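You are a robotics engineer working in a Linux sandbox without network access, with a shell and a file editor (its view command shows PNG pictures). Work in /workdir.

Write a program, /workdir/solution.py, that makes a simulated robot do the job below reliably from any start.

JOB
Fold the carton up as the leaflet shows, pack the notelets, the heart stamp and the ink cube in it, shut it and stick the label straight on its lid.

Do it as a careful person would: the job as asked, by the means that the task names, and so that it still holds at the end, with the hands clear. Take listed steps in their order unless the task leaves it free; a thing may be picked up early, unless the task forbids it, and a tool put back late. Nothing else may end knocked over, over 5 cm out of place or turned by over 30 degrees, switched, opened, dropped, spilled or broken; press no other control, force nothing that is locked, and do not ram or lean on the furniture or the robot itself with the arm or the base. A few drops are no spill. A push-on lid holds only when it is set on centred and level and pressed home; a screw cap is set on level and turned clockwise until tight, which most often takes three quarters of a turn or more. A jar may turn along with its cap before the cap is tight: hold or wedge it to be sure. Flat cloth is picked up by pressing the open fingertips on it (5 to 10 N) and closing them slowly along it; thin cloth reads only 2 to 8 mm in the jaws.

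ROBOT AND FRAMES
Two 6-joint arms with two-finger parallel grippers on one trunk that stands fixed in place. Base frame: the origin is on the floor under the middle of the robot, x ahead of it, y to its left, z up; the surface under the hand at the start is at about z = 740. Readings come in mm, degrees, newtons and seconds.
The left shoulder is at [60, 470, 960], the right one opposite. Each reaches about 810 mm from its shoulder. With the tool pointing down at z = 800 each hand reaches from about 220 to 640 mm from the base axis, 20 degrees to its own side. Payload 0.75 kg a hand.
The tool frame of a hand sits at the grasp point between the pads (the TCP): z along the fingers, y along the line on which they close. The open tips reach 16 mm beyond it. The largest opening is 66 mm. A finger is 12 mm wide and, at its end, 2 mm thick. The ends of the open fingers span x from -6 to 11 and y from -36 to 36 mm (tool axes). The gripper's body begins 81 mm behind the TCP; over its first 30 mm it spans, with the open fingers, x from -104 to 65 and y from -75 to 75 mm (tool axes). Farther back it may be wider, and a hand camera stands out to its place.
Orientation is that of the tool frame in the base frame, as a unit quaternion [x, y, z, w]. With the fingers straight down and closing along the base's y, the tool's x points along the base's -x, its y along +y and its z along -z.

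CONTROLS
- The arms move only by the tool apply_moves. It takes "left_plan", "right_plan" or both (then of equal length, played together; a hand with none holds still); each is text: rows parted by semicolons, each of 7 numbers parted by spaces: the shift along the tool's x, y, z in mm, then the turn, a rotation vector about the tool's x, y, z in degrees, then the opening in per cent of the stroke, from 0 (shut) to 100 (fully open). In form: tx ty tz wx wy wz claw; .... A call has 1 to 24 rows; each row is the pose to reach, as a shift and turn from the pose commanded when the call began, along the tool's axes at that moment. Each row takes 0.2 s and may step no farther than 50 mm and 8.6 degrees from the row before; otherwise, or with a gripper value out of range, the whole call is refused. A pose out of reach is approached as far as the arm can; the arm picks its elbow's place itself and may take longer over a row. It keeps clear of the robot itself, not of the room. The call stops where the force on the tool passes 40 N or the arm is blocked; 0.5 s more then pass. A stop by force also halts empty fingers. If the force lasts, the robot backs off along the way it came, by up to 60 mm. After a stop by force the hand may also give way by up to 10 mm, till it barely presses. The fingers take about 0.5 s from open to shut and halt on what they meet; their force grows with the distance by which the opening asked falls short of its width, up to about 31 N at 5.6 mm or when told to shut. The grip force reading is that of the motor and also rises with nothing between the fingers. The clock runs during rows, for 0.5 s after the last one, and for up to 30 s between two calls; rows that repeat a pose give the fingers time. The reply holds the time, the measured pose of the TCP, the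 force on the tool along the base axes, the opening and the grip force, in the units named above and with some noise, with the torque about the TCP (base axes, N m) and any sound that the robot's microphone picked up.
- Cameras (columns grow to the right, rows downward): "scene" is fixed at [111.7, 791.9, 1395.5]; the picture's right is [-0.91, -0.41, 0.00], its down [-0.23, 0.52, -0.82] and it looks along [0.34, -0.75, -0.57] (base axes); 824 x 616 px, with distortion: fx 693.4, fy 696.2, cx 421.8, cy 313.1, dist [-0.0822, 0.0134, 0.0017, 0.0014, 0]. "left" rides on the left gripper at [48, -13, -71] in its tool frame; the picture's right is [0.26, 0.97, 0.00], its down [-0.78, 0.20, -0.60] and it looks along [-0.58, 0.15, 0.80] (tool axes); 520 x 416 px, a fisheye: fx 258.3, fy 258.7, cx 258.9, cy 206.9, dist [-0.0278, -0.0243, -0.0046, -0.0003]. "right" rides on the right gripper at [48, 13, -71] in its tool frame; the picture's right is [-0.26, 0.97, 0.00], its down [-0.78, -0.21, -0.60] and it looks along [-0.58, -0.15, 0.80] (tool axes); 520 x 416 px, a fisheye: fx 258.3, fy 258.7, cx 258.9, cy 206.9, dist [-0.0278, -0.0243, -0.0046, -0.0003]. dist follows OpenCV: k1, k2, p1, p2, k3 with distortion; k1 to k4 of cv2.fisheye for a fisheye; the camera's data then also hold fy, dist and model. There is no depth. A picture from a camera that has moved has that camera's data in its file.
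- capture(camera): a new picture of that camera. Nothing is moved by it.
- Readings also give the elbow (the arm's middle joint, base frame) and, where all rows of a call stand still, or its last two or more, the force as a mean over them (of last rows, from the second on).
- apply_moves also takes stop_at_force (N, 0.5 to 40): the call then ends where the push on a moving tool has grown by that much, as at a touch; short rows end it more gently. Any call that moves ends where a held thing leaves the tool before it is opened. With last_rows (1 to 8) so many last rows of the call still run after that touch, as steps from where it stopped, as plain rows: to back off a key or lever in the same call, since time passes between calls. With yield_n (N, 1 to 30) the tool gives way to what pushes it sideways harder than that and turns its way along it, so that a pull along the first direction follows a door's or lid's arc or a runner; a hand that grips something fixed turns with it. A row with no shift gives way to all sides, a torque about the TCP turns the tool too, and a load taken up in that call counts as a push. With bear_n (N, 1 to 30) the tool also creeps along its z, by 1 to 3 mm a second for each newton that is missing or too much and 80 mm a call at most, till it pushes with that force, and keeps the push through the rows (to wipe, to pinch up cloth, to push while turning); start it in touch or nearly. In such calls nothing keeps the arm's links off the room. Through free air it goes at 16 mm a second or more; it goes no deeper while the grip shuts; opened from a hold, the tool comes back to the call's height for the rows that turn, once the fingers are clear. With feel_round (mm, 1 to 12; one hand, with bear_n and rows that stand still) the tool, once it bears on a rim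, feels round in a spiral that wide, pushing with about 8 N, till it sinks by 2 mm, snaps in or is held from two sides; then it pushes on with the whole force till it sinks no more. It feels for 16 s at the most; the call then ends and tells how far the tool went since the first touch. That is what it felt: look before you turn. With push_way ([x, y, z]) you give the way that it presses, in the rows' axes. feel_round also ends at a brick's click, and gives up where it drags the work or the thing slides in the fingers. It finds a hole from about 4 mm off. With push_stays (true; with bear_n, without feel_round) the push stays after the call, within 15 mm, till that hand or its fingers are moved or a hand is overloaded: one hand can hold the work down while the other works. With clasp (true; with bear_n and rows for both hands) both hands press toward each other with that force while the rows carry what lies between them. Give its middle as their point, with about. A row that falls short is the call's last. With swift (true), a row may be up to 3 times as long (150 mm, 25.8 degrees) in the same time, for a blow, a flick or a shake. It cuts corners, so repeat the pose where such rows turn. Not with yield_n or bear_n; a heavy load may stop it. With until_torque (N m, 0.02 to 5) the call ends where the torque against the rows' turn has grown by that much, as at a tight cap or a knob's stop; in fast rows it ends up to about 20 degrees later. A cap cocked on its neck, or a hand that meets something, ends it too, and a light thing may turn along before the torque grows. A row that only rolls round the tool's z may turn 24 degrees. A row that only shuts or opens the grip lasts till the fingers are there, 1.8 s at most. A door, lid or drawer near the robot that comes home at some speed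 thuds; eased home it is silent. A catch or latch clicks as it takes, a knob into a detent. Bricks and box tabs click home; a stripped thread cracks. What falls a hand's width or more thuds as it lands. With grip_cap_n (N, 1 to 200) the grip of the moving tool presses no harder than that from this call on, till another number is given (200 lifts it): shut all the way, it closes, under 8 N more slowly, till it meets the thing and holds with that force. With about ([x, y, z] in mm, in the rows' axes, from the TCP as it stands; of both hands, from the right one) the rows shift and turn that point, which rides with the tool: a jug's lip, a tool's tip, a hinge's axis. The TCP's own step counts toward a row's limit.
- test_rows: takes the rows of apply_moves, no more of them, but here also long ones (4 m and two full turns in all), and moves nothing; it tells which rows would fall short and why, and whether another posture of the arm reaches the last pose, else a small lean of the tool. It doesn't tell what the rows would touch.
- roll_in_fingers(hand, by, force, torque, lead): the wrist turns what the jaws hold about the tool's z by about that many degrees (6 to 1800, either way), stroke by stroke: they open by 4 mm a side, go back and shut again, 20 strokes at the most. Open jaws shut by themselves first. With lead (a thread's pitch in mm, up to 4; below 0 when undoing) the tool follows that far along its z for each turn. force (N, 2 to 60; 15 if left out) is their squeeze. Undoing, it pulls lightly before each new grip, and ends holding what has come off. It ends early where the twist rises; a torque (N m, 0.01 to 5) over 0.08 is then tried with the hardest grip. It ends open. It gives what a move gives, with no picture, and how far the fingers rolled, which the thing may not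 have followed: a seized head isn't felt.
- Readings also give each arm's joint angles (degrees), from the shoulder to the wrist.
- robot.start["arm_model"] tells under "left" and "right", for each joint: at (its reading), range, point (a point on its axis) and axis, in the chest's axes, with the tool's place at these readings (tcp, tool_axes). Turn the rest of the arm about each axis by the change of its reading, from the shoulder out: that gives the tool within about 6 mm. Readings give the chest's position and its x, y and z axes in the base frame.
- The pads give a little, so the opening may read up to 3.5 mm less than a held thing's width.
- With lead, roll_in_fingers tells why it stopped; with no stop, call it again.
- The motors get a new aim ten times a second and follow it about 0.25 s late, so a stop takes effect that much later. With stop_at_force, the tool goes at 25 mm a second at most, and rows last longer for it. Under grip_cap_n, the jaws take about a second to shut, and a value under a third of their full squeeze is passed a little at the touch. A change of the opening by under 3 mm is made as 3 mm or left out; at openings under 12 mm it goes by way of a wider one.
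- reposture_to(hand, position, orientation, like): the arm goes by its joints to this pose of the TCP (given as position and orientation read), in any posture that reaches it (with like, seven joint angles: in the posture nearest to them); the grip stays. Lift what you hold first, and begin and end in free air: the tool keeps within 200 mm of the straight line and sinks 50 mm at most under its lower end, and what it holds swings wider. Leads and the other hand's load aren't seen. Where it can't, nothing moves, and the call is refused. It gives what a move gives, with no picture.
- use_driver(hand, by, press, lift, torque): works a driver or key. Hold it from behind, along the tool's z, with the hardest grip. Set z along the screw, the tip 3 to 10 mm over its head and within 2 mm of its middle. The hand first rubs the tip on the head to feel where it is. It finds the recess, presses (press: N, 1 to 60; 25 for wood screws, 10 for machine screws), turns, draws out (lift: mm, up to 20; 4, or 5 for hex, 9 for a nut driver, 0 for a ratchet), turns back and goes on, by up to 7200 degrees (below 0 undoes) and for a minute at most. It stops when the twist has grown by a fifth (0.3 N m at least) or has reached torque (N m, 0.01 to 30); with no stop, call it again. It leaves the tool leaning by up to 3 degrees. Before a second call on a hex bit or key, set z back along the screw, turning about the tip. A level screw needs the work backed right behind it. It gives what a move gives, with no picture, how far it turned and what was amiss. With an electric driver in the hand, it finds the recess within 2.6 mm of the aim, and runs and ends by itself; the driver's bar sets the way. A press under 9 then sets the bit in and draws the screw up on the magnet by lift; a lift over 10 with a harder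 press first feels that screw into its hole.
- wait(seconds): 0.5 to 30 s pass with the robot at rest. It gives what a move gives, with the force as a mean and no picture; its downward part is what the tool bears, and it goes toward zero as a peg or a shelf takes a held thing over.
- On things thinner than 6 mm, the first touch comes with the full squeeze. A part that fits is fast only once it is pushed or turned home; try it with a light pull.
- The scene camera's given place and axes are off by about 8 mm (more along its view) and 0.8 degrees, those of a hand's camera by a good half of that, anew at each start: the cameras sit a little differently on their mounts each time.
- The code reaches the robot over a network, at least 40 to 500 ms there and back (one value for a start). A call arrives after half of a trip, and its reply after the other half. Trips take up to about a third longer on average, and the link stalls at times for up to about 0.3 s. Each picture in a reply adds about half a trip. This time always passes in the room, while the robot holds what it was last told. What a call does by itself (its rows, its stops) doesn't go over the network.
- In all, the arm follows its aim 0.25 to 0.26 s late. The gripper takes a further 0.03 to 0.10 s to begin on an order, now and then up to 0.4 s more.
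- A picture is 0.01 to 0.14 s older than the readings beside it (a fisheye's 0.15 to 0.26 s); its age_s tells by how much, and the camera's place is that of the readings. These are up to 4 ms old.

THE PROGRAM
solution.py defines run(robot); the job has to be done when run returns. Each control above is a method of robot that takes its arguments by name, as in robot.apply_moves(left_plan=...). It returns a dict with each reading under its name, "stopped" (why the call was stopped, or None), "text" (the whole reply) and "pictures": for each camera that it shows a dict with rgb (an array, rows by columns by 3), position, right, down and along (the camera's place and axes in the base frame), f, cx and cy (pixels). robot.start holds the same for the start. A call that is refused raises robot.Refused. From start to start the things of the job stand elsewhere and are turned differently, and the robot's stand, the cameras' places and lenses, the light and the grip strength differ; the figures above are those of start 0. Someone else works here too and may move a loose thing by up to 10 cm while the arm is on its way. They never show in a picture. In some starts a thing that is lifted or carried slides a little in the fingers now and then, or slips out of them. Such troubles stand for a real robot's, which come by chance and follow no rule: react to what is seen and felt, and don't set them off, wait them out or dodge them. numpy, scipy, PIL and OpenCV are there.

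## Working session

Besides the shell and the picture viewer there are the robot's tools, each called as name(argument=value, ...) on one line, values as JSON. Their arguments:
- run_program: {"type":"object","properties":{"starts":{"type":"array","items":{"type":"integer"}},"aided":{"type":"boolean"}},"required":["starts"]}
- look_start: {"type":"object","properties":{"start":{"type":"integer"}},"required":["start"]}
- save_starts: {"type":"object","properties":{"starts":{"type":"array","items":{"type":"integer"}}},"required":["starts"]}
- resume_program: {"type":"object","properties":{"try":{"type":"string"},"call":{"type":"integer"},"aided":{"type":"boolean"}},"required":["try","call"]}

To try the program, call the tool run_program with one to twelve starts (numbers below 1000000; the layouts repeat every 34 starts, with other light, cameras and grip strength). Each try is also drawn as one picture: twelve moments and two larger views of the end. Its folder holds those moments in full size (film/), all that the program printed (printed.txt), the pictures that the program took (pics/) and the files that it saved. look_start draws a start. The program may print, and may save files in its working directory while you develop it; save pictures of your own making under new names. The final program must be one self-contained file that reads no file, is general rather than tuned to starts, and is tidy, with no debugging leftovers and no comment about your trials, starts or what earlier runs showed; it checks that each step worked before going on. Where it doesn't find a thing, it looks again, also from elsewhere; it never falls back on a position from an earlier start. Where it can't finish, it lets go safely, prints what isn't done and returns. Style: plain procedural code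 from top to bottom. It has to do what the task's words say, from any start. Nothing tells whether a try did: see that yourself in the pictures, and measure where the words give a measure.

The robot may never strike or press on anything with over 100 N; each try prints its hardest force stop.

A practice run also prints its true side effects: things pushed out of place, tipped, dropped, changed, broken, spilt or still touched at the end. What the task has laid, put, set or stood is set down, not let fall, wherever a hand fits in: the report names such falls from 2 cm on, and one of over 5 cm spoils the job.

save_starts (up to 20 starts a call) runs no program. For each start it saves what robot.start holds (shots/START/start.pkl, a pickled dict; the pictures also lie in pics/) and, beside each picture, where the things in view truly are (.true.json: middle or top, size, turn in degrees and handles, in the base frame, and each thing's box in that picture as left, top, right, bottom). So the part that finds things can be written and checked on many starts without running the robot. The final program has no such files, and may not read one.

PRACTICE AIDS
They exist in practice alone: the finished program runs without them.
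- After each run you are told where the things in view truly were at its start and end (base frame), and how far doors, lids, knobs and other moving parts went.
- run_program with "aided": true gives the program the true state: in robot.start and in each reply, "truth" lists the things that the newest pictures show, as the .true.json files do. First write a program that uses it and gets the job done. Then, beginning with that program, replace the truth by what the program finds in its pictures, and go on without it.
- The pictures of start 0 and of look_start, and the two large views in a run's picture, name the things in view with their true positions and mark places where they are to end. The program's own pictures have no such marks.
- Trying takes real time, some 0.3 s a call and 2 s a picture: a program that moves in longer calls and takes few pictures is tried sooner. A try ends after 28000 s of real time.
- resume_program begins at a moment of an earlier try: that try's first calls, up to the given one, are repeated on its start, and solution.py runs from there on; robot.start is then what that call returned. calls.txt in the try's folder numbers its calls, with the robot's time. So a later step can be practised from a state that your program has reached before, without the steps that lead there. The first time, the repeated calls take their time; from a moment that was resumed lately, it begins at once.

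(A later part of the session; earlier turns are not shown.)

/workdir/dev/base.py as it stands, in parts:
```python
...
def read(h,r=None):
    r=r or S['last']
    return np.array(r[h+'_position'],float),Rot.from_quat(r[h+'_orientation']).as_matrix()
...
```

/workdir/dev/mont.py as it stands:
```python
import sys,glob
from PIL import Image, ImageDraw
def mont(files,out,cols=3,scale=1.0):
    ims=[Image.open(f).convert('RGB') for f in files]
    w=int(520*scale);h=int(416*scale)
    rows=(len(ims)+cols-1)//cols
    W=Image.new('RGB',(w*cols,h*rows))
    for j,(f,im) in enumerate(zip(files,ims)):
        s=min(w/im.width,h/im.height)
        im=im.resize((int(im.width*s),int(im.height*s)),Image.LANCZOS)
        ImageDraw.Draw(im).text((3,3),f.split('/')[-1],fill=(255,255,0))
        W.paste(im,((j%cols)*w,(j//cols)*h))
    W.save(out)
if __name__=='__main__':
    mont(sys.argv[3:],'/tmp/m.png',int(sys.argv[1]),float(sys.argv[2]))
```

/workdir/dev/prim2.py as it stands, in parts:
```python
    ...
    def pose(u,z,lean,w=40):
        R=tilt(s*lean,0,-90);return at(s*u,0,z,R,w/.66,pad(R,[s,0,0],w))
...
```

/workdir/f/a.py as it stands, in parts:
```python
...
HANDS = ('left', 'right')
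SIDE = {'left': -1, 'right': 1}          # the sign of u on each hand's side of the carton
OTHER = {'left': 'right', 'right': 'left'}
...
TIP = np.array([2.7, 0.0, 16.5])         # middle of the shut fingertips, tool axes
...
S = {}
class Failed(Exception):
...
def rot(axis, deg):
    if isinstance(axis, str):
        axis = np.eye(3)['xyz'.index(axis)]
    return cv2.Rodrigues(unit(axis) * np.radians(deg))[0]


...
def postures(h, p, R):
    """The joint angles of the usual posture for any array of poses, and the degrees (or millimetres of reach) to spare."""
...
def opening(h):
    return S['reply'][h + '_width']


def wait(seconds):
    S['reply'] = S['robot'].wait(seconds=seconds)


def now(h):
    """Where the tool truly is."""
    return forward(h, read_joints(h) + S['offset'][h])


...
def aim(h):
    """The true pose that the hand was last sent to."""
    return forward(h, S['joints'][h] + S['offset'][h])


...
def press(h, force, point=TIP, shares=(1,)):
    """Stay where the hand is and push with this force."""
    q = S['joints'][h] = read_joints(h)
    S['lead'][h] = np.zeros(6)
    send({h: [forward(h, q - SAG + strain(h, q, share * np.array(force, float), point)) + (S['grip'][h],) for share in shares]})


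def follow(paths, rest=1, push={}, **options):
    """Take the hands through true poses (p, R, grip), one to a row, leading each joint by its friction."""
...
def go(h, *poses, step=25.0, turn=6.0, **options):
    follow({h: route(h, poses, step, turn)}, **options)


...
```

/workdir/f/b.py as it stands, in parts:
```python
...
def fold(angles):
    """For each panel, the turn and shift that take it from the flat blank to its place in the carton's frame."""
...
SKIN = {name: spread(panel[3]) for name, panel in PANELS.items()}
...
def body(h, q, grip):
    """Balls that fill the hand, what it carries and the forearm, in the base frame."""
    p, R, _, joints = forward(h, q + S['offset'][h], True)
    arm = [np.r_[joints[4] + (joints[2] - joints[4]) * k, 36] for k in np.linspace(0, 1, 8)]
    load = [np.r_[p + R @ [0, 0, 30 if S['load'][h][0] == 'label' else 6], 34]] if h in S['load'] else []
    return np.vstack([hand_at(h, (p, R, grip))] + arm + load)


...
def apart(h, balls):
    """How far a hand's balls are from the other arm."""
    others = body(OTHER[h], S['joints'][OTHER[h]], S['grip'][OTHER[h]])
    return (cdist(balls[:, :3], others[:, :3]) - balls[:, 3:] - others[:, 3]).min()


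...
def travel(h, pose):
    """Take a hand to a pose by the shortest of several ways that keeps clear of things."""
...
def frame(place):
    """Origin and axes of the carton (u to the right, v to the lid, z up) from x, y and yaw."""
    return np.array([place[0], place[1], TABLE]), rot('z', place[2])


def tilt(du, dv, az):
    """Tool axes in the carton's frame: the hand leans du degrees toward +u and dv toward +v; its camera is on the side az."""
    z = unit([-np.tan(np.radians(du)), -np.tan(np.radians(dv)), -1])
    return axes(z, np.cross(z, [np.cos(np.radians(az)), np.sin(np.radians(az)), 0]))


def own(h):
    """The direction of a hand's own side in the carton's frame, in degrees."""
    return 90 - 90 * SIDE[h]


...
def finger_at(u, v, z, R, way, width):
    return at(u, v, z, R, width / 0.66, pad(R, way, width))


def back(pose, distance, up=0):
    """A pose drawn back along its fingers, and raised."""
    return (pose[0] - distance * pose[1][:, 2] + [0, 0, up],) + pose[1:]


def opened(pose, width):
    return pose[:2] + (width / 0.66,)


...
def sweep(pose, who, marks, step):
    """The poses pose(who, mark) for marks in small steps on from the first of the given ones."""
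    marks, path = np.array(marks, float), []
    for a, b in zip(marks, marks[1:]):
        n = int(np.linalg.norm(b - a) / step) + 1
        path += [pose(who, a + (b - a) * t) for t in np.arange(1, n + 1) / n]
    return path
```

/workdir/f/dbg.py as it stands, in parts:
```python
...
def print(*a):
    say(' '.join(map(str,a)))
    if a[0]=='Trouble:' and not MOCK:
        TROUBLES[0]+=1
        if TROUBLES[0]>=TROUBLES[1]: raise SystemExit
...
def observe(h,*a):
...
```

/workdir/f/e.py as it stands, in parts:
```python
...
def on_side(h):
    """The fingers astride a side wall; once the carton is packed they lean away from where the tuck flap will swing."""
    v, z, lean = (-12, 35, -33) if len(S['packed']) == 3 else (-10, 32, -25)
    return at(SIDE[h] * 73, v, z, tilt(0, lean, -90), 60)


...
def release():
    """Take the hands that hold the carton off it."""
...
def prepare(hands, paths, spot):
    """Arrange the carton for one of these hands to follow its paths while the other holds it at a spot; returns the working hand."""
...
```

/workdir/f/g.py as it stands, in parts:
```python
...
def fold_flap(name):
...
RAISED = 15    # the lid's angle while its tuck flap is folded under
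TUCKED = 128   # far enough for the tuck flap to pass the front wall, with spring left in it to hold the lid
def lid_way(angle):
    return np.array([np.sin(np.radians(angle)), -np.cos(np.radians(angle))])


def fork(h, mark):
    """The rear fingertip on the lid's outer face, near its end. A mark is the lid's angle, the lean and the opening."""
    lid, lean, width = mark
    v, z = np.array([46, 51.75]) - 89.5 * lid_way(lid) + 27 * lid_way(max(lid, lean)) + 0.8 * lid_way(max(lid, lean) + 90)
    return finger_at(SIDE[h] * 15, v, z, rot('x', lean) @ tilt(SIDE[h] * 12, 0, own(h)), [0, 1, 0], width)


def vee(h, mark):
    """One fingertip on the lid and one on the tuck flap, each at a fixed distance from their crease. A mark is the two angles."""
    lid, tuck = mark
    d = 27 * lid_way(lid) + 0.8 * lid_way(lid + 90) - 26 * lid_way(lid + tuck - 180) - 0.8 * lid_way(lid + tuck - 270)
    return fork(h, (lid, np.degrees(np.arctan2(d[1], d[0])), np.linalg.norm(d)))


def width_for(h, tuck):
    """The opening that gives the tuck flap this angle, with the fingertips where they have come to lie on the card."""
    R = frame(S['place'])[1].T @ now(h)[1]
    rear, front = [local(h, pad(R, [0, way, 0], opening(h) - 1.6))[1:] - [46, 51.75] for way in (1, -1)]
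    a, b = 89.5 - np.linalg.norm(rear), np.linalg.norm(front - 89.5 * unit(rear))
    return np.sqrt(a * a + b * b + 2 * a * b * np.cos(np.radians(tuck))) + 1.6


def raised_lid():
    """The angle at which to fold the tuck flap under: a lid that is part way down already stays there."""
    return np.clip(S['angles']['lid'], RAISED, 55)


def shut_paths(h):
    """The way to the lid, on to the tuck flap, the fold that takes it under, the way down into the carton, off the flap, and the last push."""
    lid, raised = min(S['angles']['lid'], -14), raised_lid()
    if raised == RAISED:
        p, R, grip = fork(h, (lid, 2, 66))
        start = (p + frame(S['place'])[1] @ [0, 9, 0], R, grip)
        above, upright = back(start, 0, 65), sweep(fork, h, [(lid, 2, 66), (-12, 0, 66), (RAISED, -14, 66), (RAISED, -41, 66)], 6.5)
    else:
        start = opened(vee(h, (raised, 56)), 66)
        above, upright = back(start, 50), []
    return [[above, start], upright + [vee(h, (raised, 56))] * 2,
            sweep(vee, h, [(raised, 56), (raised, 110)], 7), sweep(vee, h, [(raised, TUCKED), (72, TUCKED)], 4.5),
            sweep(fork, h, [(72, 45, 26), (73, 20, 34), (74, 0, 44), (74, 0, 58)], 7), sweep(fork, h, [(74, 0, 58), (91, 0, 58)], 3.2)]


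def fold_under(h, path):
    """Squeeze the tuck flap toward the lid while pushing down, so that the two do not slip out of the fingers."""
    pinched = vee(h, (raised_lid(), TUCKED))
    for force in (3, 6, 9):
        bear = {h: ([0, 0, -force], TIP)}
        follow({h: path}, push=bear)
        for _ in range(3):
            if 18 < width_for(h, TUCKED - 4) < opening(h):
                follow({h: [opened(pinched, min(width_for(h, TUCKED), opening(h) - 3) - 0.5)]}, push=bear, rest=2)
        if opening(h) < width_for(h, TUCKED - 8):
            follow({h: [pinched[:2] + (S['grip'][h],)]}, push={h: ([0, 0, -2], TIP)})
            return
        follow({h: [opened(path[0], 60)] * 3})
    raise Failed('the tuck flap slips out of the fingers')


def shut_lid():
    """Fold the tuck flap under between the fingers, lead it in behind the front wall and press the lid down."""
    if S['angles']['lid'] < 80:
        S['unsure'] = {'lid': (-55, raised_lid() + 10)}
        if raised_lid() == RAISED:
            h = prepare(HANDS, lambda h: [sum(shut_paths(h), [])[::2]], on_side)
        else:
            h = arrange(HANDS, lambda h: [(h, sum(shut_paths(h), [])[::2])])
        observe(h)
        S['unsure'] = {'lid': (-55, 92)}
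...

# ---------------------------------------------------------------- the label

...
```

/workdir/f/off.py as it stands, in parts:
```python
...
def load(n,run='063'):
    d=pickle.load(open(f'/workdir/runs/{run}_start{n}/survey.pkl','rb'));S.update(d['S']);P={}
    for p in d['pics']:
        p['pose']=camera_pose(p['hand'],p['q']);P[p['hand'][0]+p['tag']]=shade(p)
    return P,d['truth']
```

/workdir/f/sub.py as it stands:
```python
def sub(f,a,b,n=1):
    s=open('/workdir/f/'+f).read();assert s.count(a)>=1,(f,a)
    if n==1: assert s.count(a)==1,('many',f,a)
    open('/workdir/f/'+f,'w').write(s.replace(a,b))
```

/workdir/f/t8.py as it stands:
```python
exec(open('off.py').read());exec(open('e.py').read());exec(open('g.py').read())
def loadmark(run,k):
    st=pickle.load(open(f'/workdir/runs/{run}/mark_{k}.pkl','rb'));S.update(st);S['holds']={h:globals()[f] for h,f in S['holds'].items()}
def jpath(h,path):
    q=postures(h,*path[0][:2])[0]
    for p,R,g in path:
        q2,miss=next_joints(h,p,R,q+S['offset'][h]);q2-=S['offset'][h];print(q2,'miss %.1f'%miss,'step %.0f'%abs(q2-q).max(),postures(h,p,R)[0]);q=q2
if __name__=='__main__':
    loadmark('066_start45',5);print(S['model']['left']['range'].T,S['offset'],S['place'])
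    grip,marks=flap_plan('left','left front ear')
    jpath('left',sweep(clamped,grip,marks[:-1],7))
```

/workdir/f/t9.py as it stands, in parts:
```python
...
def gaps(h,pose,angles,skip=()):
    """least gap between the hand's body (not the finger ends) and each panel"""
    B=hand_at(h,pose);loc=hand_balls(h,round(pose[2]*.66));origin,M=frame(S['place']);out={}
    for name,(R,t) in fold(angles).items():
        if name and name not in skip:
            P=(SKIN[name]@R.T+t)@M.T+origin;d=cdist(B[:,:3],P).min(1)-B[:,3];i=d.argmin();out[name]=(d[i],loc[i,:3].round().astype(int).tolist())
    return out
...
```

View /tmp/m.png

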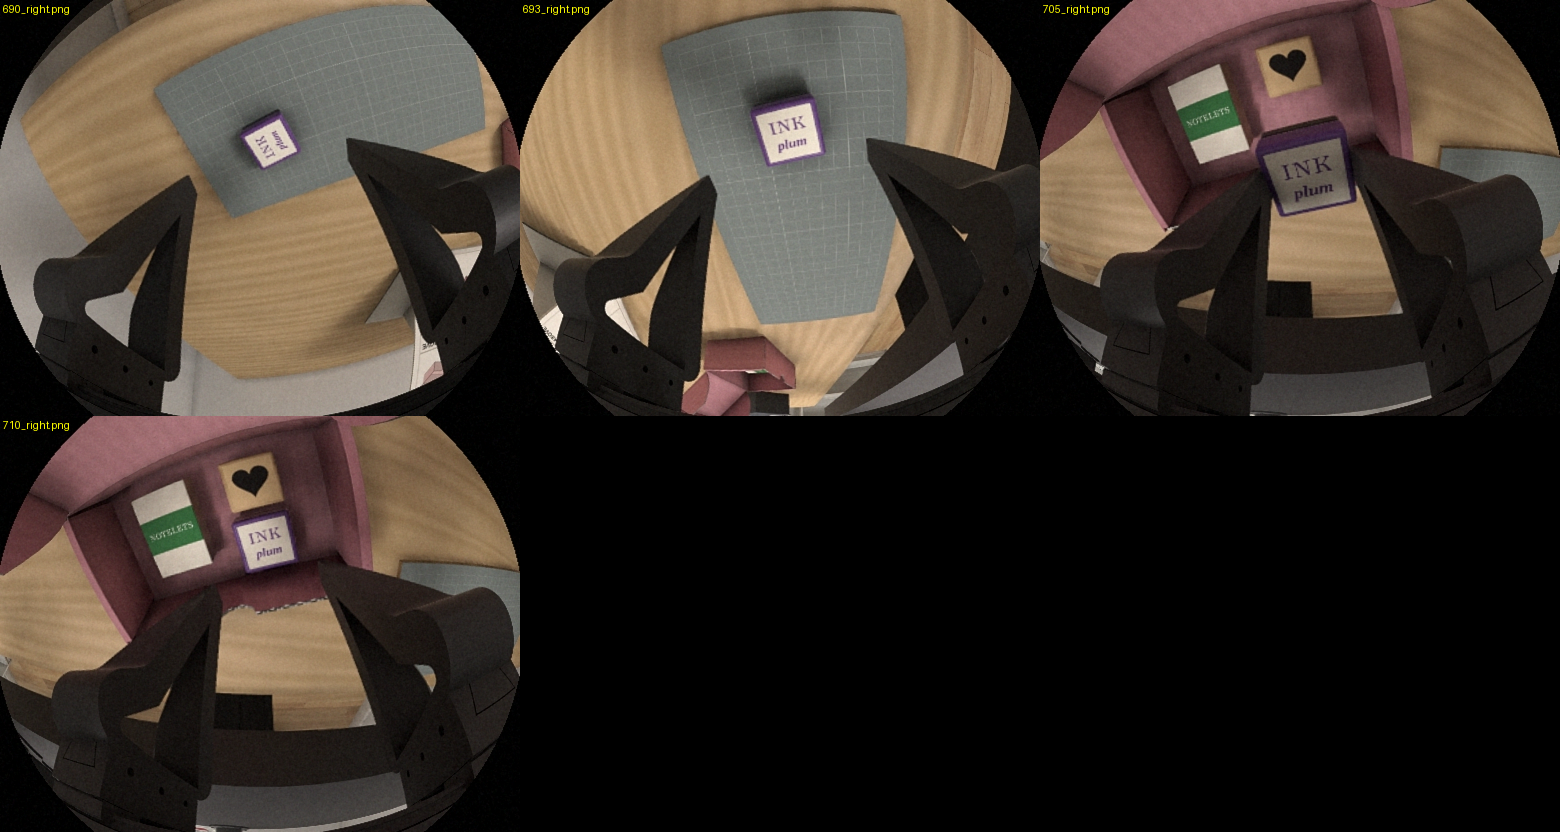

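```bash
cd /workdir/f; cat > /tmp/ed.py <<'E'
from sub import sub
s=open('g.py').read()
a=s.index('def fork(h, mark):');b=s.index('def vee(h, mark):')
s=s[:a]+'''def fork(h, mark):
    """The rear fingertip on the lid's outer face. A mark is the lid's angle, the lean, the opening and how far from the lid's end it touches."""
    lid, lean, width, low = mark
    v, z = np.array([46, 51.75]) - 89.5 * lid_way(lid) + low * lid_way(max(lid, lean)) + 0.8 * lid_way(max(lid, lean) + 90)
    return finger_at(SIDE[h] * 15, v, z, rot('x', lean) @ tilt(SIDE[h] * 12, 0, own(h)), [0, 1, 0], width)


'''+s[b:]
a=s.index('def raised_lid():');b=s.index('# ---------------------------------------------------------------- the label')
s=s[:a]+'''def shut_paths(h):
    """The way to the lid, round the tuck flap's edge, the fold that takes it under, down into the carton, off the flap, and the last push."""
    marks = [(min(S['angles']['lid'], -14), 2, 66, 27), (-12, 0, 66, 27), (RAISED, -14, 66, 22), (23, -47, 66, 18)]
    p, R, grip = fork(h, marks[0])
    start = (p + frame(S['place'])[1] @ [0, 9, 0], R, grip)
    return [[back(start, 0, 65), start], sweep(fork, h, marks, 6.5) + [fork(h, marks[-1])] * 2 + [vee(h, (RAISED, 56))] * 2,
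            sweep(vee, h, [(RAISED, 56), (RAISED, 110)], 7), sweep(vee, h, [(RAISED, TUCKED), (72, TUCKED)], 4.5),
            sweep(fork, h, [(72, 45, 26, 27), (73, 20, 34, 27), (74, 0, 44, 27), (74, 0, 58, 27)], 7),
            sweep(fork, h, [(74, 0, 58, 27), (91, 0, 58, 27)], 3.2)]


def fold_under(h, path):
    """Squeeze the tuck flap toward the lid while pushing down, so that the two do not slip out of the fingers."""
    pinched = vee(h, (RAISED, TUCKED))
    for force in (3, 6, 9):
        bear = {h: ([0, 0, -force], TIP)}
        follow({h: path}, push=bear)
        for _ in range(3):
            if 18 < width_for(h, TUCKED - 4) < opening(h):
                follow({h: [opened(pinched, min(width_for(h, TUCKED), opening(h) - 3) - 0.5)]}, push=bear, rest=2)
        if 19.5 < opening(h) < width_for(h, TUCKED - 8):
            follow({h: [pinched[:2] + (S['grip'][h],)]}, push={h: ([0, 0, -2], TIP)})
            return
        follow({h: [opened(path[0], 60)] * 3})
    raise Failed('the tuck flap slips out of the fingers')


def shut_lid():
    """Fold the tuck flap under between the fingers, lead it in behind the front wall and press the lid down."""
    if S['angles']['lid'] < 80:
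        if S['angles']['tuck'] < 42:
            fold_flap('tuck')
        S['unsure'] = {'lid': (-55, 25), 'tuck': (10, 110)}
        h = prepare(HANDS, lambda h: [sum(shut_paths(h), [])[::2]], on_side)
        observe(h)
        if S['angles']['tuck'] < 42:
            raise Failed('the tuck flap has sprung back')
        S['unsure'] = {'lid': (-55, 92), 'tuck': (10, 110)}
        behind, upright, under, down, out, home = shut_paths(h)
        travel(h, behind[0])
        go(h, behind[1], step=18, rest=0)
        follow({h: upright}, rest=0)
        if np.linalg.norm(now(h)[0] - aim(h)[0]) > 14:
            raise Failed('the lid does not come up between the fingers')
        fold_under(h, under)
        S['angles'].update(lid=RAISED, tuck=TUCKED)
        release()
        bear = {h: ([0, 0, -4], TIP)}
        follow({h: [pose[:2] + (S['grip'][h],) for pose in down]}, push=bear, rest=0)
        follow({h: out}, push=bear, rest=0)
        follow({h: home}, push={h: ([0, 0, -6], TIP)}, rest=2)
        wait(6)
        S['angles'].update(lid=90, tuck=90)
        S['unsure'] = {'lid': (-55, 92)}
        press(h, [0, 0, 2])
        follow({h: [back(now(h), 0, z) + (S['grip'][h],) for z in (5, 12, 30, 60)]}, rest=0)
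        observe(h)
    if S['angles']['lid'] < 80:
        raise Failed('the lid does not stay shut')
    S['angles'].update(lid=90, tuck=90)


'''+s[b:]
open('g.py','w').write(s)
sub('g.py',"np.linalg.norm(d)))\n","np.linalg.norm(d), 27))\n")
E
PYTHONPATH=/workdir/f python3 /tmp/ed.py; cat >> t22.py <<'E'
    
E
cat > t26.py <<'E'
exec(open("t8.py").read().rsplit("if __name__",1)[0])
for run,n,h in [('078_start136',644,'left'),('078_start137',626,'left'),('078_start159',627,'left'),('078_start152',706,'left'),('078_start147',643,'left'),('078_start153',619,'left'),('078_start148',661,'right'),('077_start116',728,'right')]:
    loadmark(run,19);d=pickle.load(open(f'/workdir/runs/{run}/trk_{n}.pkl','rb'));S['place'],S['angles']=d['fit'][:2]
    P=shut_paths(h);gaps=[]
    o=OTHER[h];S['joints'][o]=postures(o,*on_side(o)[:2])[0];S['grip'][o]=9
    for p,R,g in P[3][:8]:
        gaps.append(apart(h,body(h,postures(h,p,R)[0],g)))
    B=body(o,S['joints'][o],9);cg=[]
    for lid in np.arange(19.4,50,4.4):
        S['angles'].update(lid=lid,tuck=128);origin,M=frame(S['place'])
        pts=np.vstack([SKIN[name]@R.T+t for name,(R,t) in fold(S['angles']).items() if name in('lid','tuck','left wing','right wing')])@M.T+origin
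        cg.append((cdist(B[:,:3],pts).min(1)-B[:,3]).min())
    print(run,np.round(gaps),np.round(cg))
E
python3 t22.py; python3 t26.py
```

```text
078_start136 [366.3  11.  -71.6] lid -41 tuck 65 off [-0.3 -0.4  0.   2.4  0.1  0.1]
   q0 [ 48.5  39.9  70.9   1.5  57.9 -25.5] qend [ 38.2  55.2  48.9  43.5  93.6 -32.8] max step [1.9 4.  5.1 5.  4.2 2.2] min q5 58 gap 17
078_start137 [399.   59.2 -70.3] lid -38 tuck 62 off [-0.9 -0.2  0.1  3.6  0.9  3.3]
   q0 [ 43.   36.7  75.9   1.5  55.4 -34. ] qend [ 32.8  53.7  51.4  40.7  95.2 -40.1] max step [1.9 4.2 5.4 4.6 4.6 2. ] min q5 55 gap 17
078_start159 [380.6  -1.  -72.8] lid -39 tuck 60 off [ 0.3  0.  -0.1 -1.   2.2 -3.5]
   q0 [ 47.7  43.5  63.4   5.1  59.5 -23. ] qend [ 37.7  63.2  32.5  47.3  97.9 -24. ] max step [1.8 5.5 8.3 4.9 4.4 1.6] min q5 60 gap 17
078_start152 [364.3  59.2 -80.6] lid -40 tuck 64 off [-0.6 -0.5  0.4  3.  -0.3 -3.2]
   q0 [ 44.8  35.2  79.    4.1  55.7 -36.8] qend [ 35.7  54.1  50.8  38.8 101.1 -38.6] max step [1.8 4.7 6.3 4.  5.3 1.4] min q5 56 gap 17
078_start147 [368.9  59.4 -80. ] lid -39 tuck 61 off [ 0.9 -0.1  0.3 -0.7 -1.2  0.5]
   q0 [ 43.2  35.   78.6   7.6  56.8 -40. ] qend [ 33.9  54.3  49.8  42.6 102.2 -41.7] max step [1.8 4.7 6.5 4.  5.3 1.4] min q5 57 gap 17
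078_start153 [377.3  11.  -71.4] lid -41 tuck 65 off [-0.3 -0.2  0.   2.8 -0.2  2.5]
   q0 [ 47.5  41.2  68.2   1.2  59.5 -28.6] qend [ 37.5  57.6  43.8  43.1  96.  -33.7] max step [1.9 4.3 5.8 5.  4.3 1.9] min q5 59 gap 17
078_start148 [367.9 -58.3 -98.4] lid -43 tuck 68 off [-0.3 -0.5  0.2  0.9 -0.3 -2.5]
   q0 [ 44.1  36.6  77.2   6.3  56.6 -39.1] qend [ 35.5  56.1  47.2  40.7 103.2 -38.8] max step [1.7 5.  7.  3.9 5.5 1.4] min q5 57 gap 17
077_start116 [ 366.3  -54.8 -100. ] lid -37 tuck 58 off [ 0.4  0.2 -0.2 -1.   1.1  1.9]
   q0 [ 44.4  34.6  79.    7.8  54.9 -40.6] qend [ 34.9  54.3  49.8  43.1  99.9 -42.6] max step [1.8 4.7 6.5 4.1 5.3 1.5] min q5 55 gap 17
[[-175. -104.    2. -175. -105. -175.]
 [ 175.   70.  178.  175.  126.  175.]]
078_start136 [36. 27. 19. 13.  9.  8.  8.  4.] [17. 13.  9.  5.  3.  1.  0.]
078_start137 [36. 27. 19. 13.  9.  8.  8.  4.] [18. 14. 11.  7.  4.  2.  1.]
078_start159 [36. 27. 19. 12.  9.  8.  8.  4.] [17. 14. 10.  6.  3.  2.  1.]
078_start152 [36. 27. 19. 13.  9.  8.  8.  4.] [15. 12.  8.  4.  2.  1.  1.]
078_start147 [36. 27. 19. 13.  9.  8.  8.  4.] [16. 13.  9.  5.  3.  2.  1.]
078_start153 [36. 27. 19. 13.  9.  8.  8.  4.] [18. 15. 11.  7.  4.  3.  2.]
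078_start148 [36. 27. 19. 13.  9.  8.  8.  4.] [15. 11.  7.  4.  2.  1.  1.]
077_start116 [36. 27. 19. 12.  9.  8.  8.  4.] [14. 11.  7.  4.  3.  2.  1.]
```

```bash
cd /workdir/runs; awk '/#19 /,/#20 /' 078_start152/log.txt | sed "s/[][']//g" | sed -E 's/  +/ /g; s/shut_lid, //' | grep -v "look, look" | cut -c1-170 | head -64; echo; awk '/#19 /,/#20 /' 078_start153/log.txt | sed "s/[][']//g" | sed -E 's/  +/ /g; s/shut_lid, //' | grep -v "look, look" | cut -c1-170 | tail -26
```

```text
#19 shut_lid call 682 t 1182
 drag 344. 10. -70. -> 368. 56. -80. r:wall cost 4
 683 drag, touch, travel r 36.6 -47.4 107.4 e-1.9 -1.4 1.1 w33.0 g0 f 7. 10. -2. 
 685 l q0.84 343 8 -70 eNone li -41/nan
 686 drag, touch, go r 32.7 -45. 41.6 e0.7 1. 1.6 w33.0 g0 f2. 1. 2. 
 687 drag, touch, go r 32.3 -44.6 34.5 e0.3 1.4 2.5 w33.0 g0 f1. 1. 3. 
 688 drag, touch, go r 31.3 -47.3 33.5 e-0.7 -1.3 1.5 w1.5 g26 f 0. -0. 6. 
 689 drag, touch, press r 31.2 -47.2 33.7 e-0.1 0.1 0.1 w1.5 g26 f-1. 0. -1. 
 690 drag, stand_aside, travel r 31.2 -47.2 33.7 e-0.1 0.1 0.1 w1.5 g26 f-1. -0. -0. 
 691 arrange, drag, drag r-13.8 -13.4 33.7 e-0.2 -1.3 0.1 w1.5 g26 f-6. -9. 2. 
 692 drag, release, press r 31.3 -48.7 34.1 e 0.1 -0.2 0.4 w1.5 g26 f-0. -1. -1. 
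 693 drag, drag, release r 77.6 -49.3 78.5 e-0.5 -0.3 0.9 w36.6 g0 f 7. 10. -2. 
 694 release, visit, travel 
 696 r q0.87 365 53 -80 eNone li -41/nan
 697 touch, visit, travel 
 698 prepare, touch, travel r 72.5 -28.5 107.1 e-0.4 -3. 1. w39.6 g0 f1. 2. 2. 
 700 l q0.85 365 54 -80 eNone li -41/nan
 701 prepare, touch, go r 69.6 -13.9 46. e-3.4 -1.9 3. w39.6 g0 f-4. -7. 3. 
 702 prepare, touch, go r 68.1 -12.6 39.2 e-4.9 -0.6 4.2 w39.6 g0 f-1. -2. 4. 
 703 prepare, touch, go r 68.6 -11.8 39.3 e-4.4 0.2 4.3 w5.7 g22 f-3. -6. 3. 
 704 prepare, touch, press r 68.4 -11.7 39.2 e-0.2 0.1 -0.1 w5.7 g22 f 1. -1. 6. 
 706 l q0.85 364 59 -81 eNone li -40/nan
 707 travel r 73.2 -12.1 39.2 e-0.1 0.1 -0.1 w5.7 g22 f 0. -1. 3. 
 708 go l-14. 81.2 92.2 e 1. -0.6 0.4 w65.7 g0 f 2. -1. 3. r 73.3 -12.2 39.1 e-0. 0. -0.1 w5.7 g22 f0. 0. 4. 
 709 shut_lid l-27.3 36.7 126.6 e-12.3 22.2 -3.3 w49.8 g12 f-4. 8. -1. r 68.2 -17.9 39.2 e-5.1 -5.7 -0. w6.3 g24 f-1. -1. 6. 
Trouble: the lid does not come up between the fingers
 710 back_off, press l-27.8 38. 125. e-0.6 1.3 -1.6 w48.9 g9 f 1. -1. -0. r 68.2 -18. 39.3 e-5.1 -5.8 -0. w6.3 g23 f-1. 1. 5. 
 711 back_off l-28.3 38.5 124.1 e-0.4 0.5 -0.9 w66.0 g0 f 9. -6. 1. r 68.5 -17.6 39.1 e-4.8 -5.4 -0.1 w6.0 g22 f-1. 0. 4. 
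 712 back_off, go r 68.7 -17.5 39.1 e-4.6 -5.3 -0.1 w5.7 g23 f-1. 1. 5. 
 713 back_off, release, press r 68.6 -17. 39.6 e-0.1 0.6 0.5 w5.7 g22 f-2. -6. 0. 
 714 back_off, release r103.9 -43.7 78.8 e-0.7 -2.1 1.5 w36.9 g0 f 3. 9. -4. 
 715 release, visit, travel 
 716 observe, visit, travel 
 718 l q0.86 355 63 -78 eNone li -12/nan
 drag 355. 63. -78. -> 368. 56. -80. r:wall cost 1
 719 drag, touch, travel r 34.6 -47.6 109.1 e-3.8 -1.6 2.9 w32.7 g0 f-6. -8. 2. 
 721 l q0.86 355 63 -78 eNone li -12/nan
 722 drag, touch, go r 31. -46.3 41. e-1. -0.3 1. w32.7 g0 f0. 1. 2. 
 723 drag, touch, go r 30.6 -45.9 33.7 e-1.4 0.1 1.7 w32.7 g0 f1. 1. 3. 
 724 drag, touch, go r 30.9 -46.7 32.3 e-1.1 -0.7 0.3 w1.5 g26 f0. 1. 5. 
 725 drag, touch, press r 30.7 -47. 32.4 e-0.2 -0.3 0.1 w1.5 g26 f2. 1. 0. 
 726 drag, stand_aside, travel r 30.8 -47.1 32.4 e-0.1 -0.4 0.1 w1.5 g26 f2. 5. 1. 
 727 arrange, drag, drag r 38.4 -36.7 32.2 e-0.3 0. -0.1 w1.5 g26 f1. 4. 0. 
 728 drag, release, press r 30.4 -46.8 32.6 e-0. 0.3 0.4 w1.5 g26 f-4. -6. -1. 
 729 drag, drag, release r 77.1 -48.3 77.1 e-0.2 -1.1 1. w36.3 g0 f 6. 10. -3. 
 730 release, visit, travel 
 732 r q0.80 366 55 -80 eNone li -12/nan
 733 touch, visit, travel 
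 734 prepare, touch, travel r 70.6 -28.2 106.6 e-2.3 -2.7 0.5 w39.9 g0 f0. 0. 3. 
 736 l q0.84 366 56 -80 eNone li -11/nan
 737 prepare, touch, go r 69.4 -14.4 45.1 e-3.6 -2.4 2.1 w39.9 g0 f-3. -8. 3. 
 738 prepare, touch, go r 68.6 -13.6 38.2 e-4.4 -1.6 3.2 w39.9 g0 f-2. -3. 4. 
 739 prepare, touch, go r 68.5 -12.8 36.5 e-4.5 -0.8 1.5 w5.7 g20 f-2. -2. 3. 
 740 prepare, touch, press r 68.5 -12.8 36.4 e-0. -0. -0.1 w5.7 g20 f1. 0. 5. 
 742 l q0.83 365 59 -81 eNone li -11/nan
 743 travel r 71.8 -12.3 36.4 e 0.1 -0.1 -0.1 w5.7 g20 f 0. -0. 4. 
 744 go l-14.5 43.4 111.5 e 0.5 -2.1 1. w66.0 g0 f 1. -2. 4. r 71.8 -12.4 36.4 e 0.1 -0.2 -0.1 w5.7 g20 f 0. -0. 3. 
 745 shut_lid l-17.4 19.2 129.1 e-2.4 4.6 -0.8 w45.3 g0 f-8. 7. 2. r 71.5 -12.8 36.3 e-0.2 -0.6 -0.2 w5.7 g20 f 1. -0. 4. 
 746 fold_under l-15.8 14.9 114.3 e-0.8 -0.9 -3.8 w31.8 g1 f10. -9. 1. r 71.5 -12.8 36.3 e-0.2 -0.6 -0.2 w5.7 g21 f0. 0. 4. 
 width for 124: 28.2 now 31.8
 width for 128: 26.5 now 31.8
 747 fold_under l-15.2 16.8 112. e-0.2 -1.8 -3.2 w25.8 g1 f 8. -10. 0. r 71.5 -12.8 36.3 e-0.2 -0.6 -0.2 w5.7 g20 f1. 0. 4. 
 width for 124: 28.3 now 25.8
 width for 124: 28.3 now 25.8

 616 prepare, touch, go r 70.3 -12.1 39.5 e-2.7 -0.1 4.5 w5.7 g22 f-5. -7. 3. 
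 617 prepare, touch, press r 70.6 -11.9 39.4 e 0.3 0.1 -0.1 w5.7 g22 f2. 4. 2. 
 619 l q0.82 377 11 -71 eNone li -41/nan
 620 travel r 73.6 -11.4 39.5 e0.4 0.1 0. w5.7 g22 f2. 2. 3. 
 621 go l-16.1 83.1 91.3 e-1.1 0.2 0.6 w65.7 g0 f1. 0. 3. r 73.7 -11.5 39.5 e0.5 0. 0. w5.7 g22 f2. 2. 3. 
 622 shut_lid l-16.3 18.7 129.9 e-1.3 4.1 0. w47.9 g0 f-13. 10. 1. r 73.7 -11.7 39.4 e 0.5 -0.2 -0.1 w5.7 g22 f1. 2. 3. 
 623 fold_under l-16. 12. 113.3 e-1. -3.8 -4.8 w31.9 g1 f10. -9. 0. r 73.7 -11.7 39.4 e 0.5 -0.2 -0.1 w5.7 g22 f1. 3. 2. 
 width for 124: 27.8 now 31.9
 width for 128: 26.2 now 31.9
 624 fold_under l-16.3 14.7 110.6 e-1.3 -3.9 -4.6 w25.1 g1 f 9. -10. -1. r 73.7 -11.8 39.4 e 0.5 -0.3 -0.1 w5.7 g22 f0. 2. 3. 
 width for 124: 28.2 now 25.1
 width for 124: 28.2 now 25.1
 width for 120: 29.9 now 25.1
 625 fold_under l-16.4 14.7 110.7 e-1.4 -3.9 -4.5 w25.1 g1 f 7. -8. -1. r 73.7 -11.8 39.4 e 0.5 -0.3 -0.1 w5.7 g22 f2. 1. 2. 
 626 release, press l-16.5 15. 110.9 e-1.5 -3.6 -4.3 w25.1 g1 f 4. -6. -2. r 73.8 -11.6 39.5 e0.1 0.2 0.1 w5.7 g22 f 0. -0. -3. 
 627 release l-16.4 15.4 111.2 e-1.4 -3.2 -3.9 w25.1 g1 f 4. -5. -2. r111.3 -37.8 79. e 1.8 -1.6 1.8 w36.9 g0 f 5. 8. -4. 
 628 release, visit, travel l-16.6 16.3 112.2 e-1.6 -2.3 -2.9 w25.1 g1 f 3. -4. -2. 
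 629 shut_lid l-17.4 -22.9 59.3 e-2.4 -0.8 -4. w25.5 g2 f-1. 0. 4. 
 630 shut_lid l-18.6 -39.8 66.9 e-3.6 3.1 -2.8 w58.1 g0 f 3. -3. -0. 
 631 shut_lid l-20.2 -43.3 49.7 e-5.2 2.2 -1.7 w58.1 g0 f-2. 5. 12. 
 632 wait l-19.8 -43.3 49.7 e-4.8 2.2 -1.7 w58.1 g0 f-2. 5. 14. 
 633 press l-19.7 -43.5 49.9 e 0. -0.2 0.2 w58.1 g0 f-2. 4. -1. 
 634 shut_lid l-20.5 -44.1 107.6 e-0.8 -0.7 -2.3 w58.1 g0 f 1. -0. -4. 
 635 observe, visit, travel 
 637 l q0.83 372 14 -70 eNone li 88/nan
#20 stick_label call 637 t 1172
```

```bash
cd /workdir/runs; awk '/#19 /,/#20 /' 078_start152/log.txt | sed "s/[][']//g" | sed -E 's/  +/ /g; s/shut_lid, //' | grep -v "look, look\|width for\|touch\|back_off" | cut -c1-150 | awk '$1>=748 || !($1 ~ /^[0-9]+$/)' | tail -42; echo;  awk '/#19 /,/#20 /' 078_start157/log.txt | sed "s/[][']//g" | sed -E 's/  +/ /g; s/shut_lid, //' | grep "Trouble\| q0\|^ [0-9]* shut_lid\|fold_under" | cut -c1-110 | head -40
```

```text
 749 release, press l-15.4 16.8 112.2 e-0.4 -1.7 -2.9 w26.1 g1 f 9. -9. -2. r 71.4 -12.9 36.6 e-0.1 -0.1 0.3 w5.7 g20 f 0. 1. -2. 
 750 release l-15.6 16.8 112.4 e-0.6 -1.8 -2.7 w26.1 g1 f 8. -8. -2. r104.7 -38.7 76.3 e-2.4 -1.5 1.8 w35.7 g0 f 3. 9. -4. 
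 751 release, visit, travel l-16.1 16.7 112.9 e-1.1 -1.9 -2.2 w26.1 g1 f 5. -4. -1. 
 752 shut_lid l-12.9 -20.9 64.9 e2.1 1.2 1.6 w25.5 g3 f 1. -1. 8. 
 753 shut_lid l-17.3 -41.9 65.7 e-2.3 0.9 -4. w58.2 g0 f 6. -7. -5. 
 754 shut_lid l-18.2 -43.5 54.1 e-3.2 2.1 2.7 w58.5 g2 f-2. 4. 17. 
 755 wait l-17.4 -43.1 54.2 e-2.4 2.4 2.8 w58.8 g1 f 0. 3. 16. 
 756 press l-16.7 -43. 54.8 e0.7 0.1 0.5 w58.2 g1 f 2. -3. 1. 
 757 shut_lid l-15.8 -43.4 112.9 e 0.9 -0.4 -1.9 w58.2 g0 f-1. -0. -4. 
 758 observe, visit, travel 
 760 l q0.76 309 48 -77 eNone li -2/nan
Trouble: the lid does not stay shut
 767 observe, visit, travel 
 769 l q0.81 307 49 -78 eNone li 0/nan
 drag 307. 49. -78. -> 368. 56. -80. r:wall cost 0
 772 l q0.84 307 49 -78 eNone li 1/nan
 777 drag, stand_aside, travel r 29.3 -41.9 37.4 e-0.8 0.2 0.7 w1.5 g26 f2. 1. 1. 
 778 arrange, drag, drag r33.6 18. 38.1 e0.1 0.1 0.7 w1.5 g26 f-6. -9. 1. 
 779 drag, release, press r 29.3 -41.8 38.3 e-0.1 0.1 0.2 w1.5 g26 f-2. -3. -2. 
 780 drag, drag, release r 76.9 -44.6 82.6 e 0.4 -1.8 1. w36.6 g0 f 6. 10. -4. 
 781 release, visit, travel 
 783 r q0.80 365 59 -76 eNone li 2/nan
 787 l q0.83 365 60 -77 eNone li 2/nan
 793 l q0.80 366 62 -77 eNone li 2/nan
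 794 travel r 72.4 -13.3 38.8 e 1.2 -0.4 -0.2 w5.7 g22 f 1. -0. 2. 
 795 go l-12.9 43.7 111.7 e 2.1 -1.7 1.2 w66.0 g0 f 2. -1. 4. r 72.4 -13.3 38.8 e 1.2 -0.4 -0.2 w5.7 g22 f1. 0. 3. 
 796 shut_lid l-16.8 16.7 128.8 e-1.8 2.2 -1.1 w48.0 g0 f-11. 8. 1. r 72.4 -13.4 38.7 e 1.2 -0.6 -0.2 w5.7 g22 f 0. -0. 3. 
 797 fold_under l-16.4 14.7 114.6 e-1.4 -1.1 -3.6 w31.5 g1 f10. -8. -1. r 72.4 -13.5 38.7 e 1.1 -0.6 -0.2 w5.7 g22 f1. 2. 3. 
 798 fold_under l-15.8 16.8 111.5 e-0.8 -1.8 -3.6 w25.8 g0 f 8. -9. 0. r 72.3 -13.6 38.7 e 1.1 -0.7 -0.2 w5.7 g22 f1. 1. 3. 
 799 fold_under l-15.9 17.1 111.5 e-0.9 -1.5 -3.6 w25.8 g0 f 7. -7. -2. r 72.3 -13.6 38.7 e 1.1 -0.7 -0.2 w5.7 g22 f1. 0. 3. 
 800 release, press l-15.9 17.3 111.6 e-0.9 -1.3 -3.5 w25.8 g0 f 8. -8. -1. r 72.4 -13.6 38.8 e 0.1 -0. 0.1 w5.7 g22 f 0. -0. -4. 
 801 release l-15.9 17.3 111.9 e-0.9 -1.3 -3.2 w25.8 g0 f 7. -8. 1. r107.2 -40. 79.5 e-0.9 -1.7 3. w36.9 g0 f 4. 9. -4. 
 802 release, visit, travel l-16.3 17. 112.3 e-1.3 -1.5 -2.9 w26.1 g1 f 6. -6. -0. 
 803 shut_lid l-16.3 -22. 60.1 e-1.3 0. -3.1 w24.3 g2 f0. 0. 3. 
 804 shut_lid l-17.7 -40.7 66.1 e-2.7 2.2 -3.7 w58.5 g0 f 6. -7. -3. 
 805 shut_lid l-19.7 -44.8 50.9 e-4.7 0.7 -0.5 w58.2 g0 f 2. 1. 12. 
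 806 wait l-19.5 -44.9 50.9 e-4.5 0.7 -0.5 w58.2 g0 f 1. 0. 12. 
 807 press l-19.2 -44.9 51.2 e 0.3 -0.1 0.2 w58.2 g0 f 4. -7. -1. 
 808 shut_lid l-19.2 -45. 109.8 e 0. -0. -1.4 w58.2 g0 f 1. 0. -6. 
 809 observe, visit, travel 
 811 l q0.87 355 66 -76 eNone li 85/nan
#20 stick_label call 811 t 1409

 663 l q0.81 368 -7 -72 eNone li -39/nan
 669 l q0.80 367 -4 -72 eNone li -39/nan
 672 shut_lid l-15.7 18.1 128.8 e-0.7 3.6 -1. w48.0 g0 f-13. 10. 1. r74.4 -9.9 36.5 e 0.1 -0.2 -0.1 w5.7 g19 f
 673 fold_under l-15.9 12.2 119.7 e-0.9 -3.7 1.5 w31.8 g2 f 4. -6. 4. r74.8 -9.8 36.5 e 0.5 -0.1 -0.1 w5.7 g18
 674 fold_under l-13.9 14.1 124.2 e 1.1 -4.5 9. w22.5 g3 f 4. -5. 11. r75.8 -9.3 36.5 e 1.4 0.3 -0.1 w5.7 g18 
 675 fold_under l-13.7 13.5 121.8 e 1.3 -5. 6.7 w17.1 g2 f 3. -4. 5. r75.9 -9.3 36.5 e 1.6 0.3 -0.1 w5.7 g18 f
 676 fold_under l-13.7 13.5 121.8 e 1.3 -5. 6.7 w17.1 g2 f 0. -1. 3. r75.9 -9.3 36.5 e 1.6 0.3 -0.1 w5.7 g19 f
 680 shut_lid l-17.1 -19.7 78.2 e-2.1 2.4 14.9 w16.5 g0 f-2. 5. 0. 
 683 shut_lid l-16.9 -23.7 57.7 e-1.9 -1.6 -5.6 w16.5 g1 f-0. 3. 3. 
 684 shut_lid l-16.9 -41.7 66.4 e-1.9 1.1 -3.3 w58.5 g1 f 4. -4. -1. 
 685 shut_lid l-18.9 -44.1 52.6 e-3.9 1.4 1.1 w58.2 g0 f-4. 9. 17. 
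 688 shut_lid l-18. -41.9 111.1 e-0.5 1.7 -2.6 w58.5 g0 f 1. -1. -6. 
 691 l q0.22 382 0 -70 eNone li 56/nan
Trouble: the lid does not stay shut
 700 l q0.64 382 0 -70 eNone li 56/nan
 702 l q0.66 382 1 -70 eNone li 56/nan
 705 shut_lid l-16.7 -29.4 90.2 e-1.7 -1.1 -1.2 w48.0 g0 f0. 1. 2. 
 706 fold_under l-18.4 -21.9 76.5 e-3.4 -2.2 -6.7 w31.2 g1 f 2. -5. -0. 
 707 fold_under l-16.8 -19. 77.9 e-1.8 -3.2 -4.8 w24.3 g0 f 1. -1. 2. 
 708 fold_under l-17.5 -18.7 77.6 e-2.5 -3. -5. w24.0 g0 f1. 0. 2. 
 709 shut_lid l-18. -23.7 58.1 e-3. -1.6 -5.1 w24.3 g0 f-2. 6. 3. 
 710 shut_lid l-18.1 -40.7 65.4 e-3.1 2.2 -4.4 w58.2 g0 f 3. -4. -2. 
 711 shut_lid l-18.6 -43.5 53. e-3.6 2. 1.5 w57.9 g0 f-2. 4. 16. 
 714 shut_lid l-18.3 -42.6 109.3 e-0.7 0.7 -3.8 w58.2 g0 f 1. -1. -5. 
 717 l q0.65 401 1 -75 eNone li 56/nan
Trouble: the lid does not stay shut
 723 l q0.66 402 1 -75 eNone li 56/nan
 727 r q0.70 402 1 -75 eNone li 56/nan
Trouble: the side wall is not between the fingers
 738 l q0.64 432 -6 -85 eNone li 56/nan
 741 l q0.64 433 -6 -85 eNone li 56/nan
 744 shut_lid l-15.8 -29.3 89.2 e-0.8 -1. -2.2 w48.0 g0 f-2. 1. 3. 
 745 fold_under l-18.6 -24.1 73.4 e-3.6 -4.3 -9.8 w31.5 g0 f 8. -11. -3. 
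 746 fold_under l-18.4 -18.4 73.2 e-3.4 -2.6 -9.5 w23.4 g0 f 7. -11. -3. 
 747 fold_under l-18.4 -18.4 73.7 e-3.4 -2.6 -9. w23.4 g0 f 4. -6. -4. 
 748 shut_lid l-17.5 -23.4 57.9 e-2.5 -1.3 -5.4 w23.4 g1 f0. 0. 3. 
 749 shut_lid l-18.7 -43.7 62.4 e-3.7 -0.8 -7.4 w57.9 g1 f 9. -11. -2. 
 750 shut_lid l-19.4 -46.1 52.8 e-4.4 -0.6 1.3 w57.6 g0 f-6. 8. 16. 
 753 shut_lid l-19.4 -44.9 110. e-0.9 0.8 -3.7 w57.9 g0 f 1. -1. -5. 
 756 l q0.66 450 -7 -89 eNone li 56/nan
```

```bash
cd /workdir/runs/078_start157; ls pics | grep png | tail -22 | tr '\n' ' '; python3 /workdir/dev/mont.py 3 1 $(ls pics/*.png | awk -F'[/_]' '$2>735 && $2<790' | head -9)
```

```text
711_right.png 716_right.png 721_left.png 727_left.png 749_left.png 759_left.png 761_left.png 776_left.png 782_left.png 786_right.png 798_left.png 801_left.png 816_left.png 822_left.png 825_left.png 836_right.png 841_left.png 852_right.png 856_right.png 867_left.png 870_right.png 886_right.png 
```

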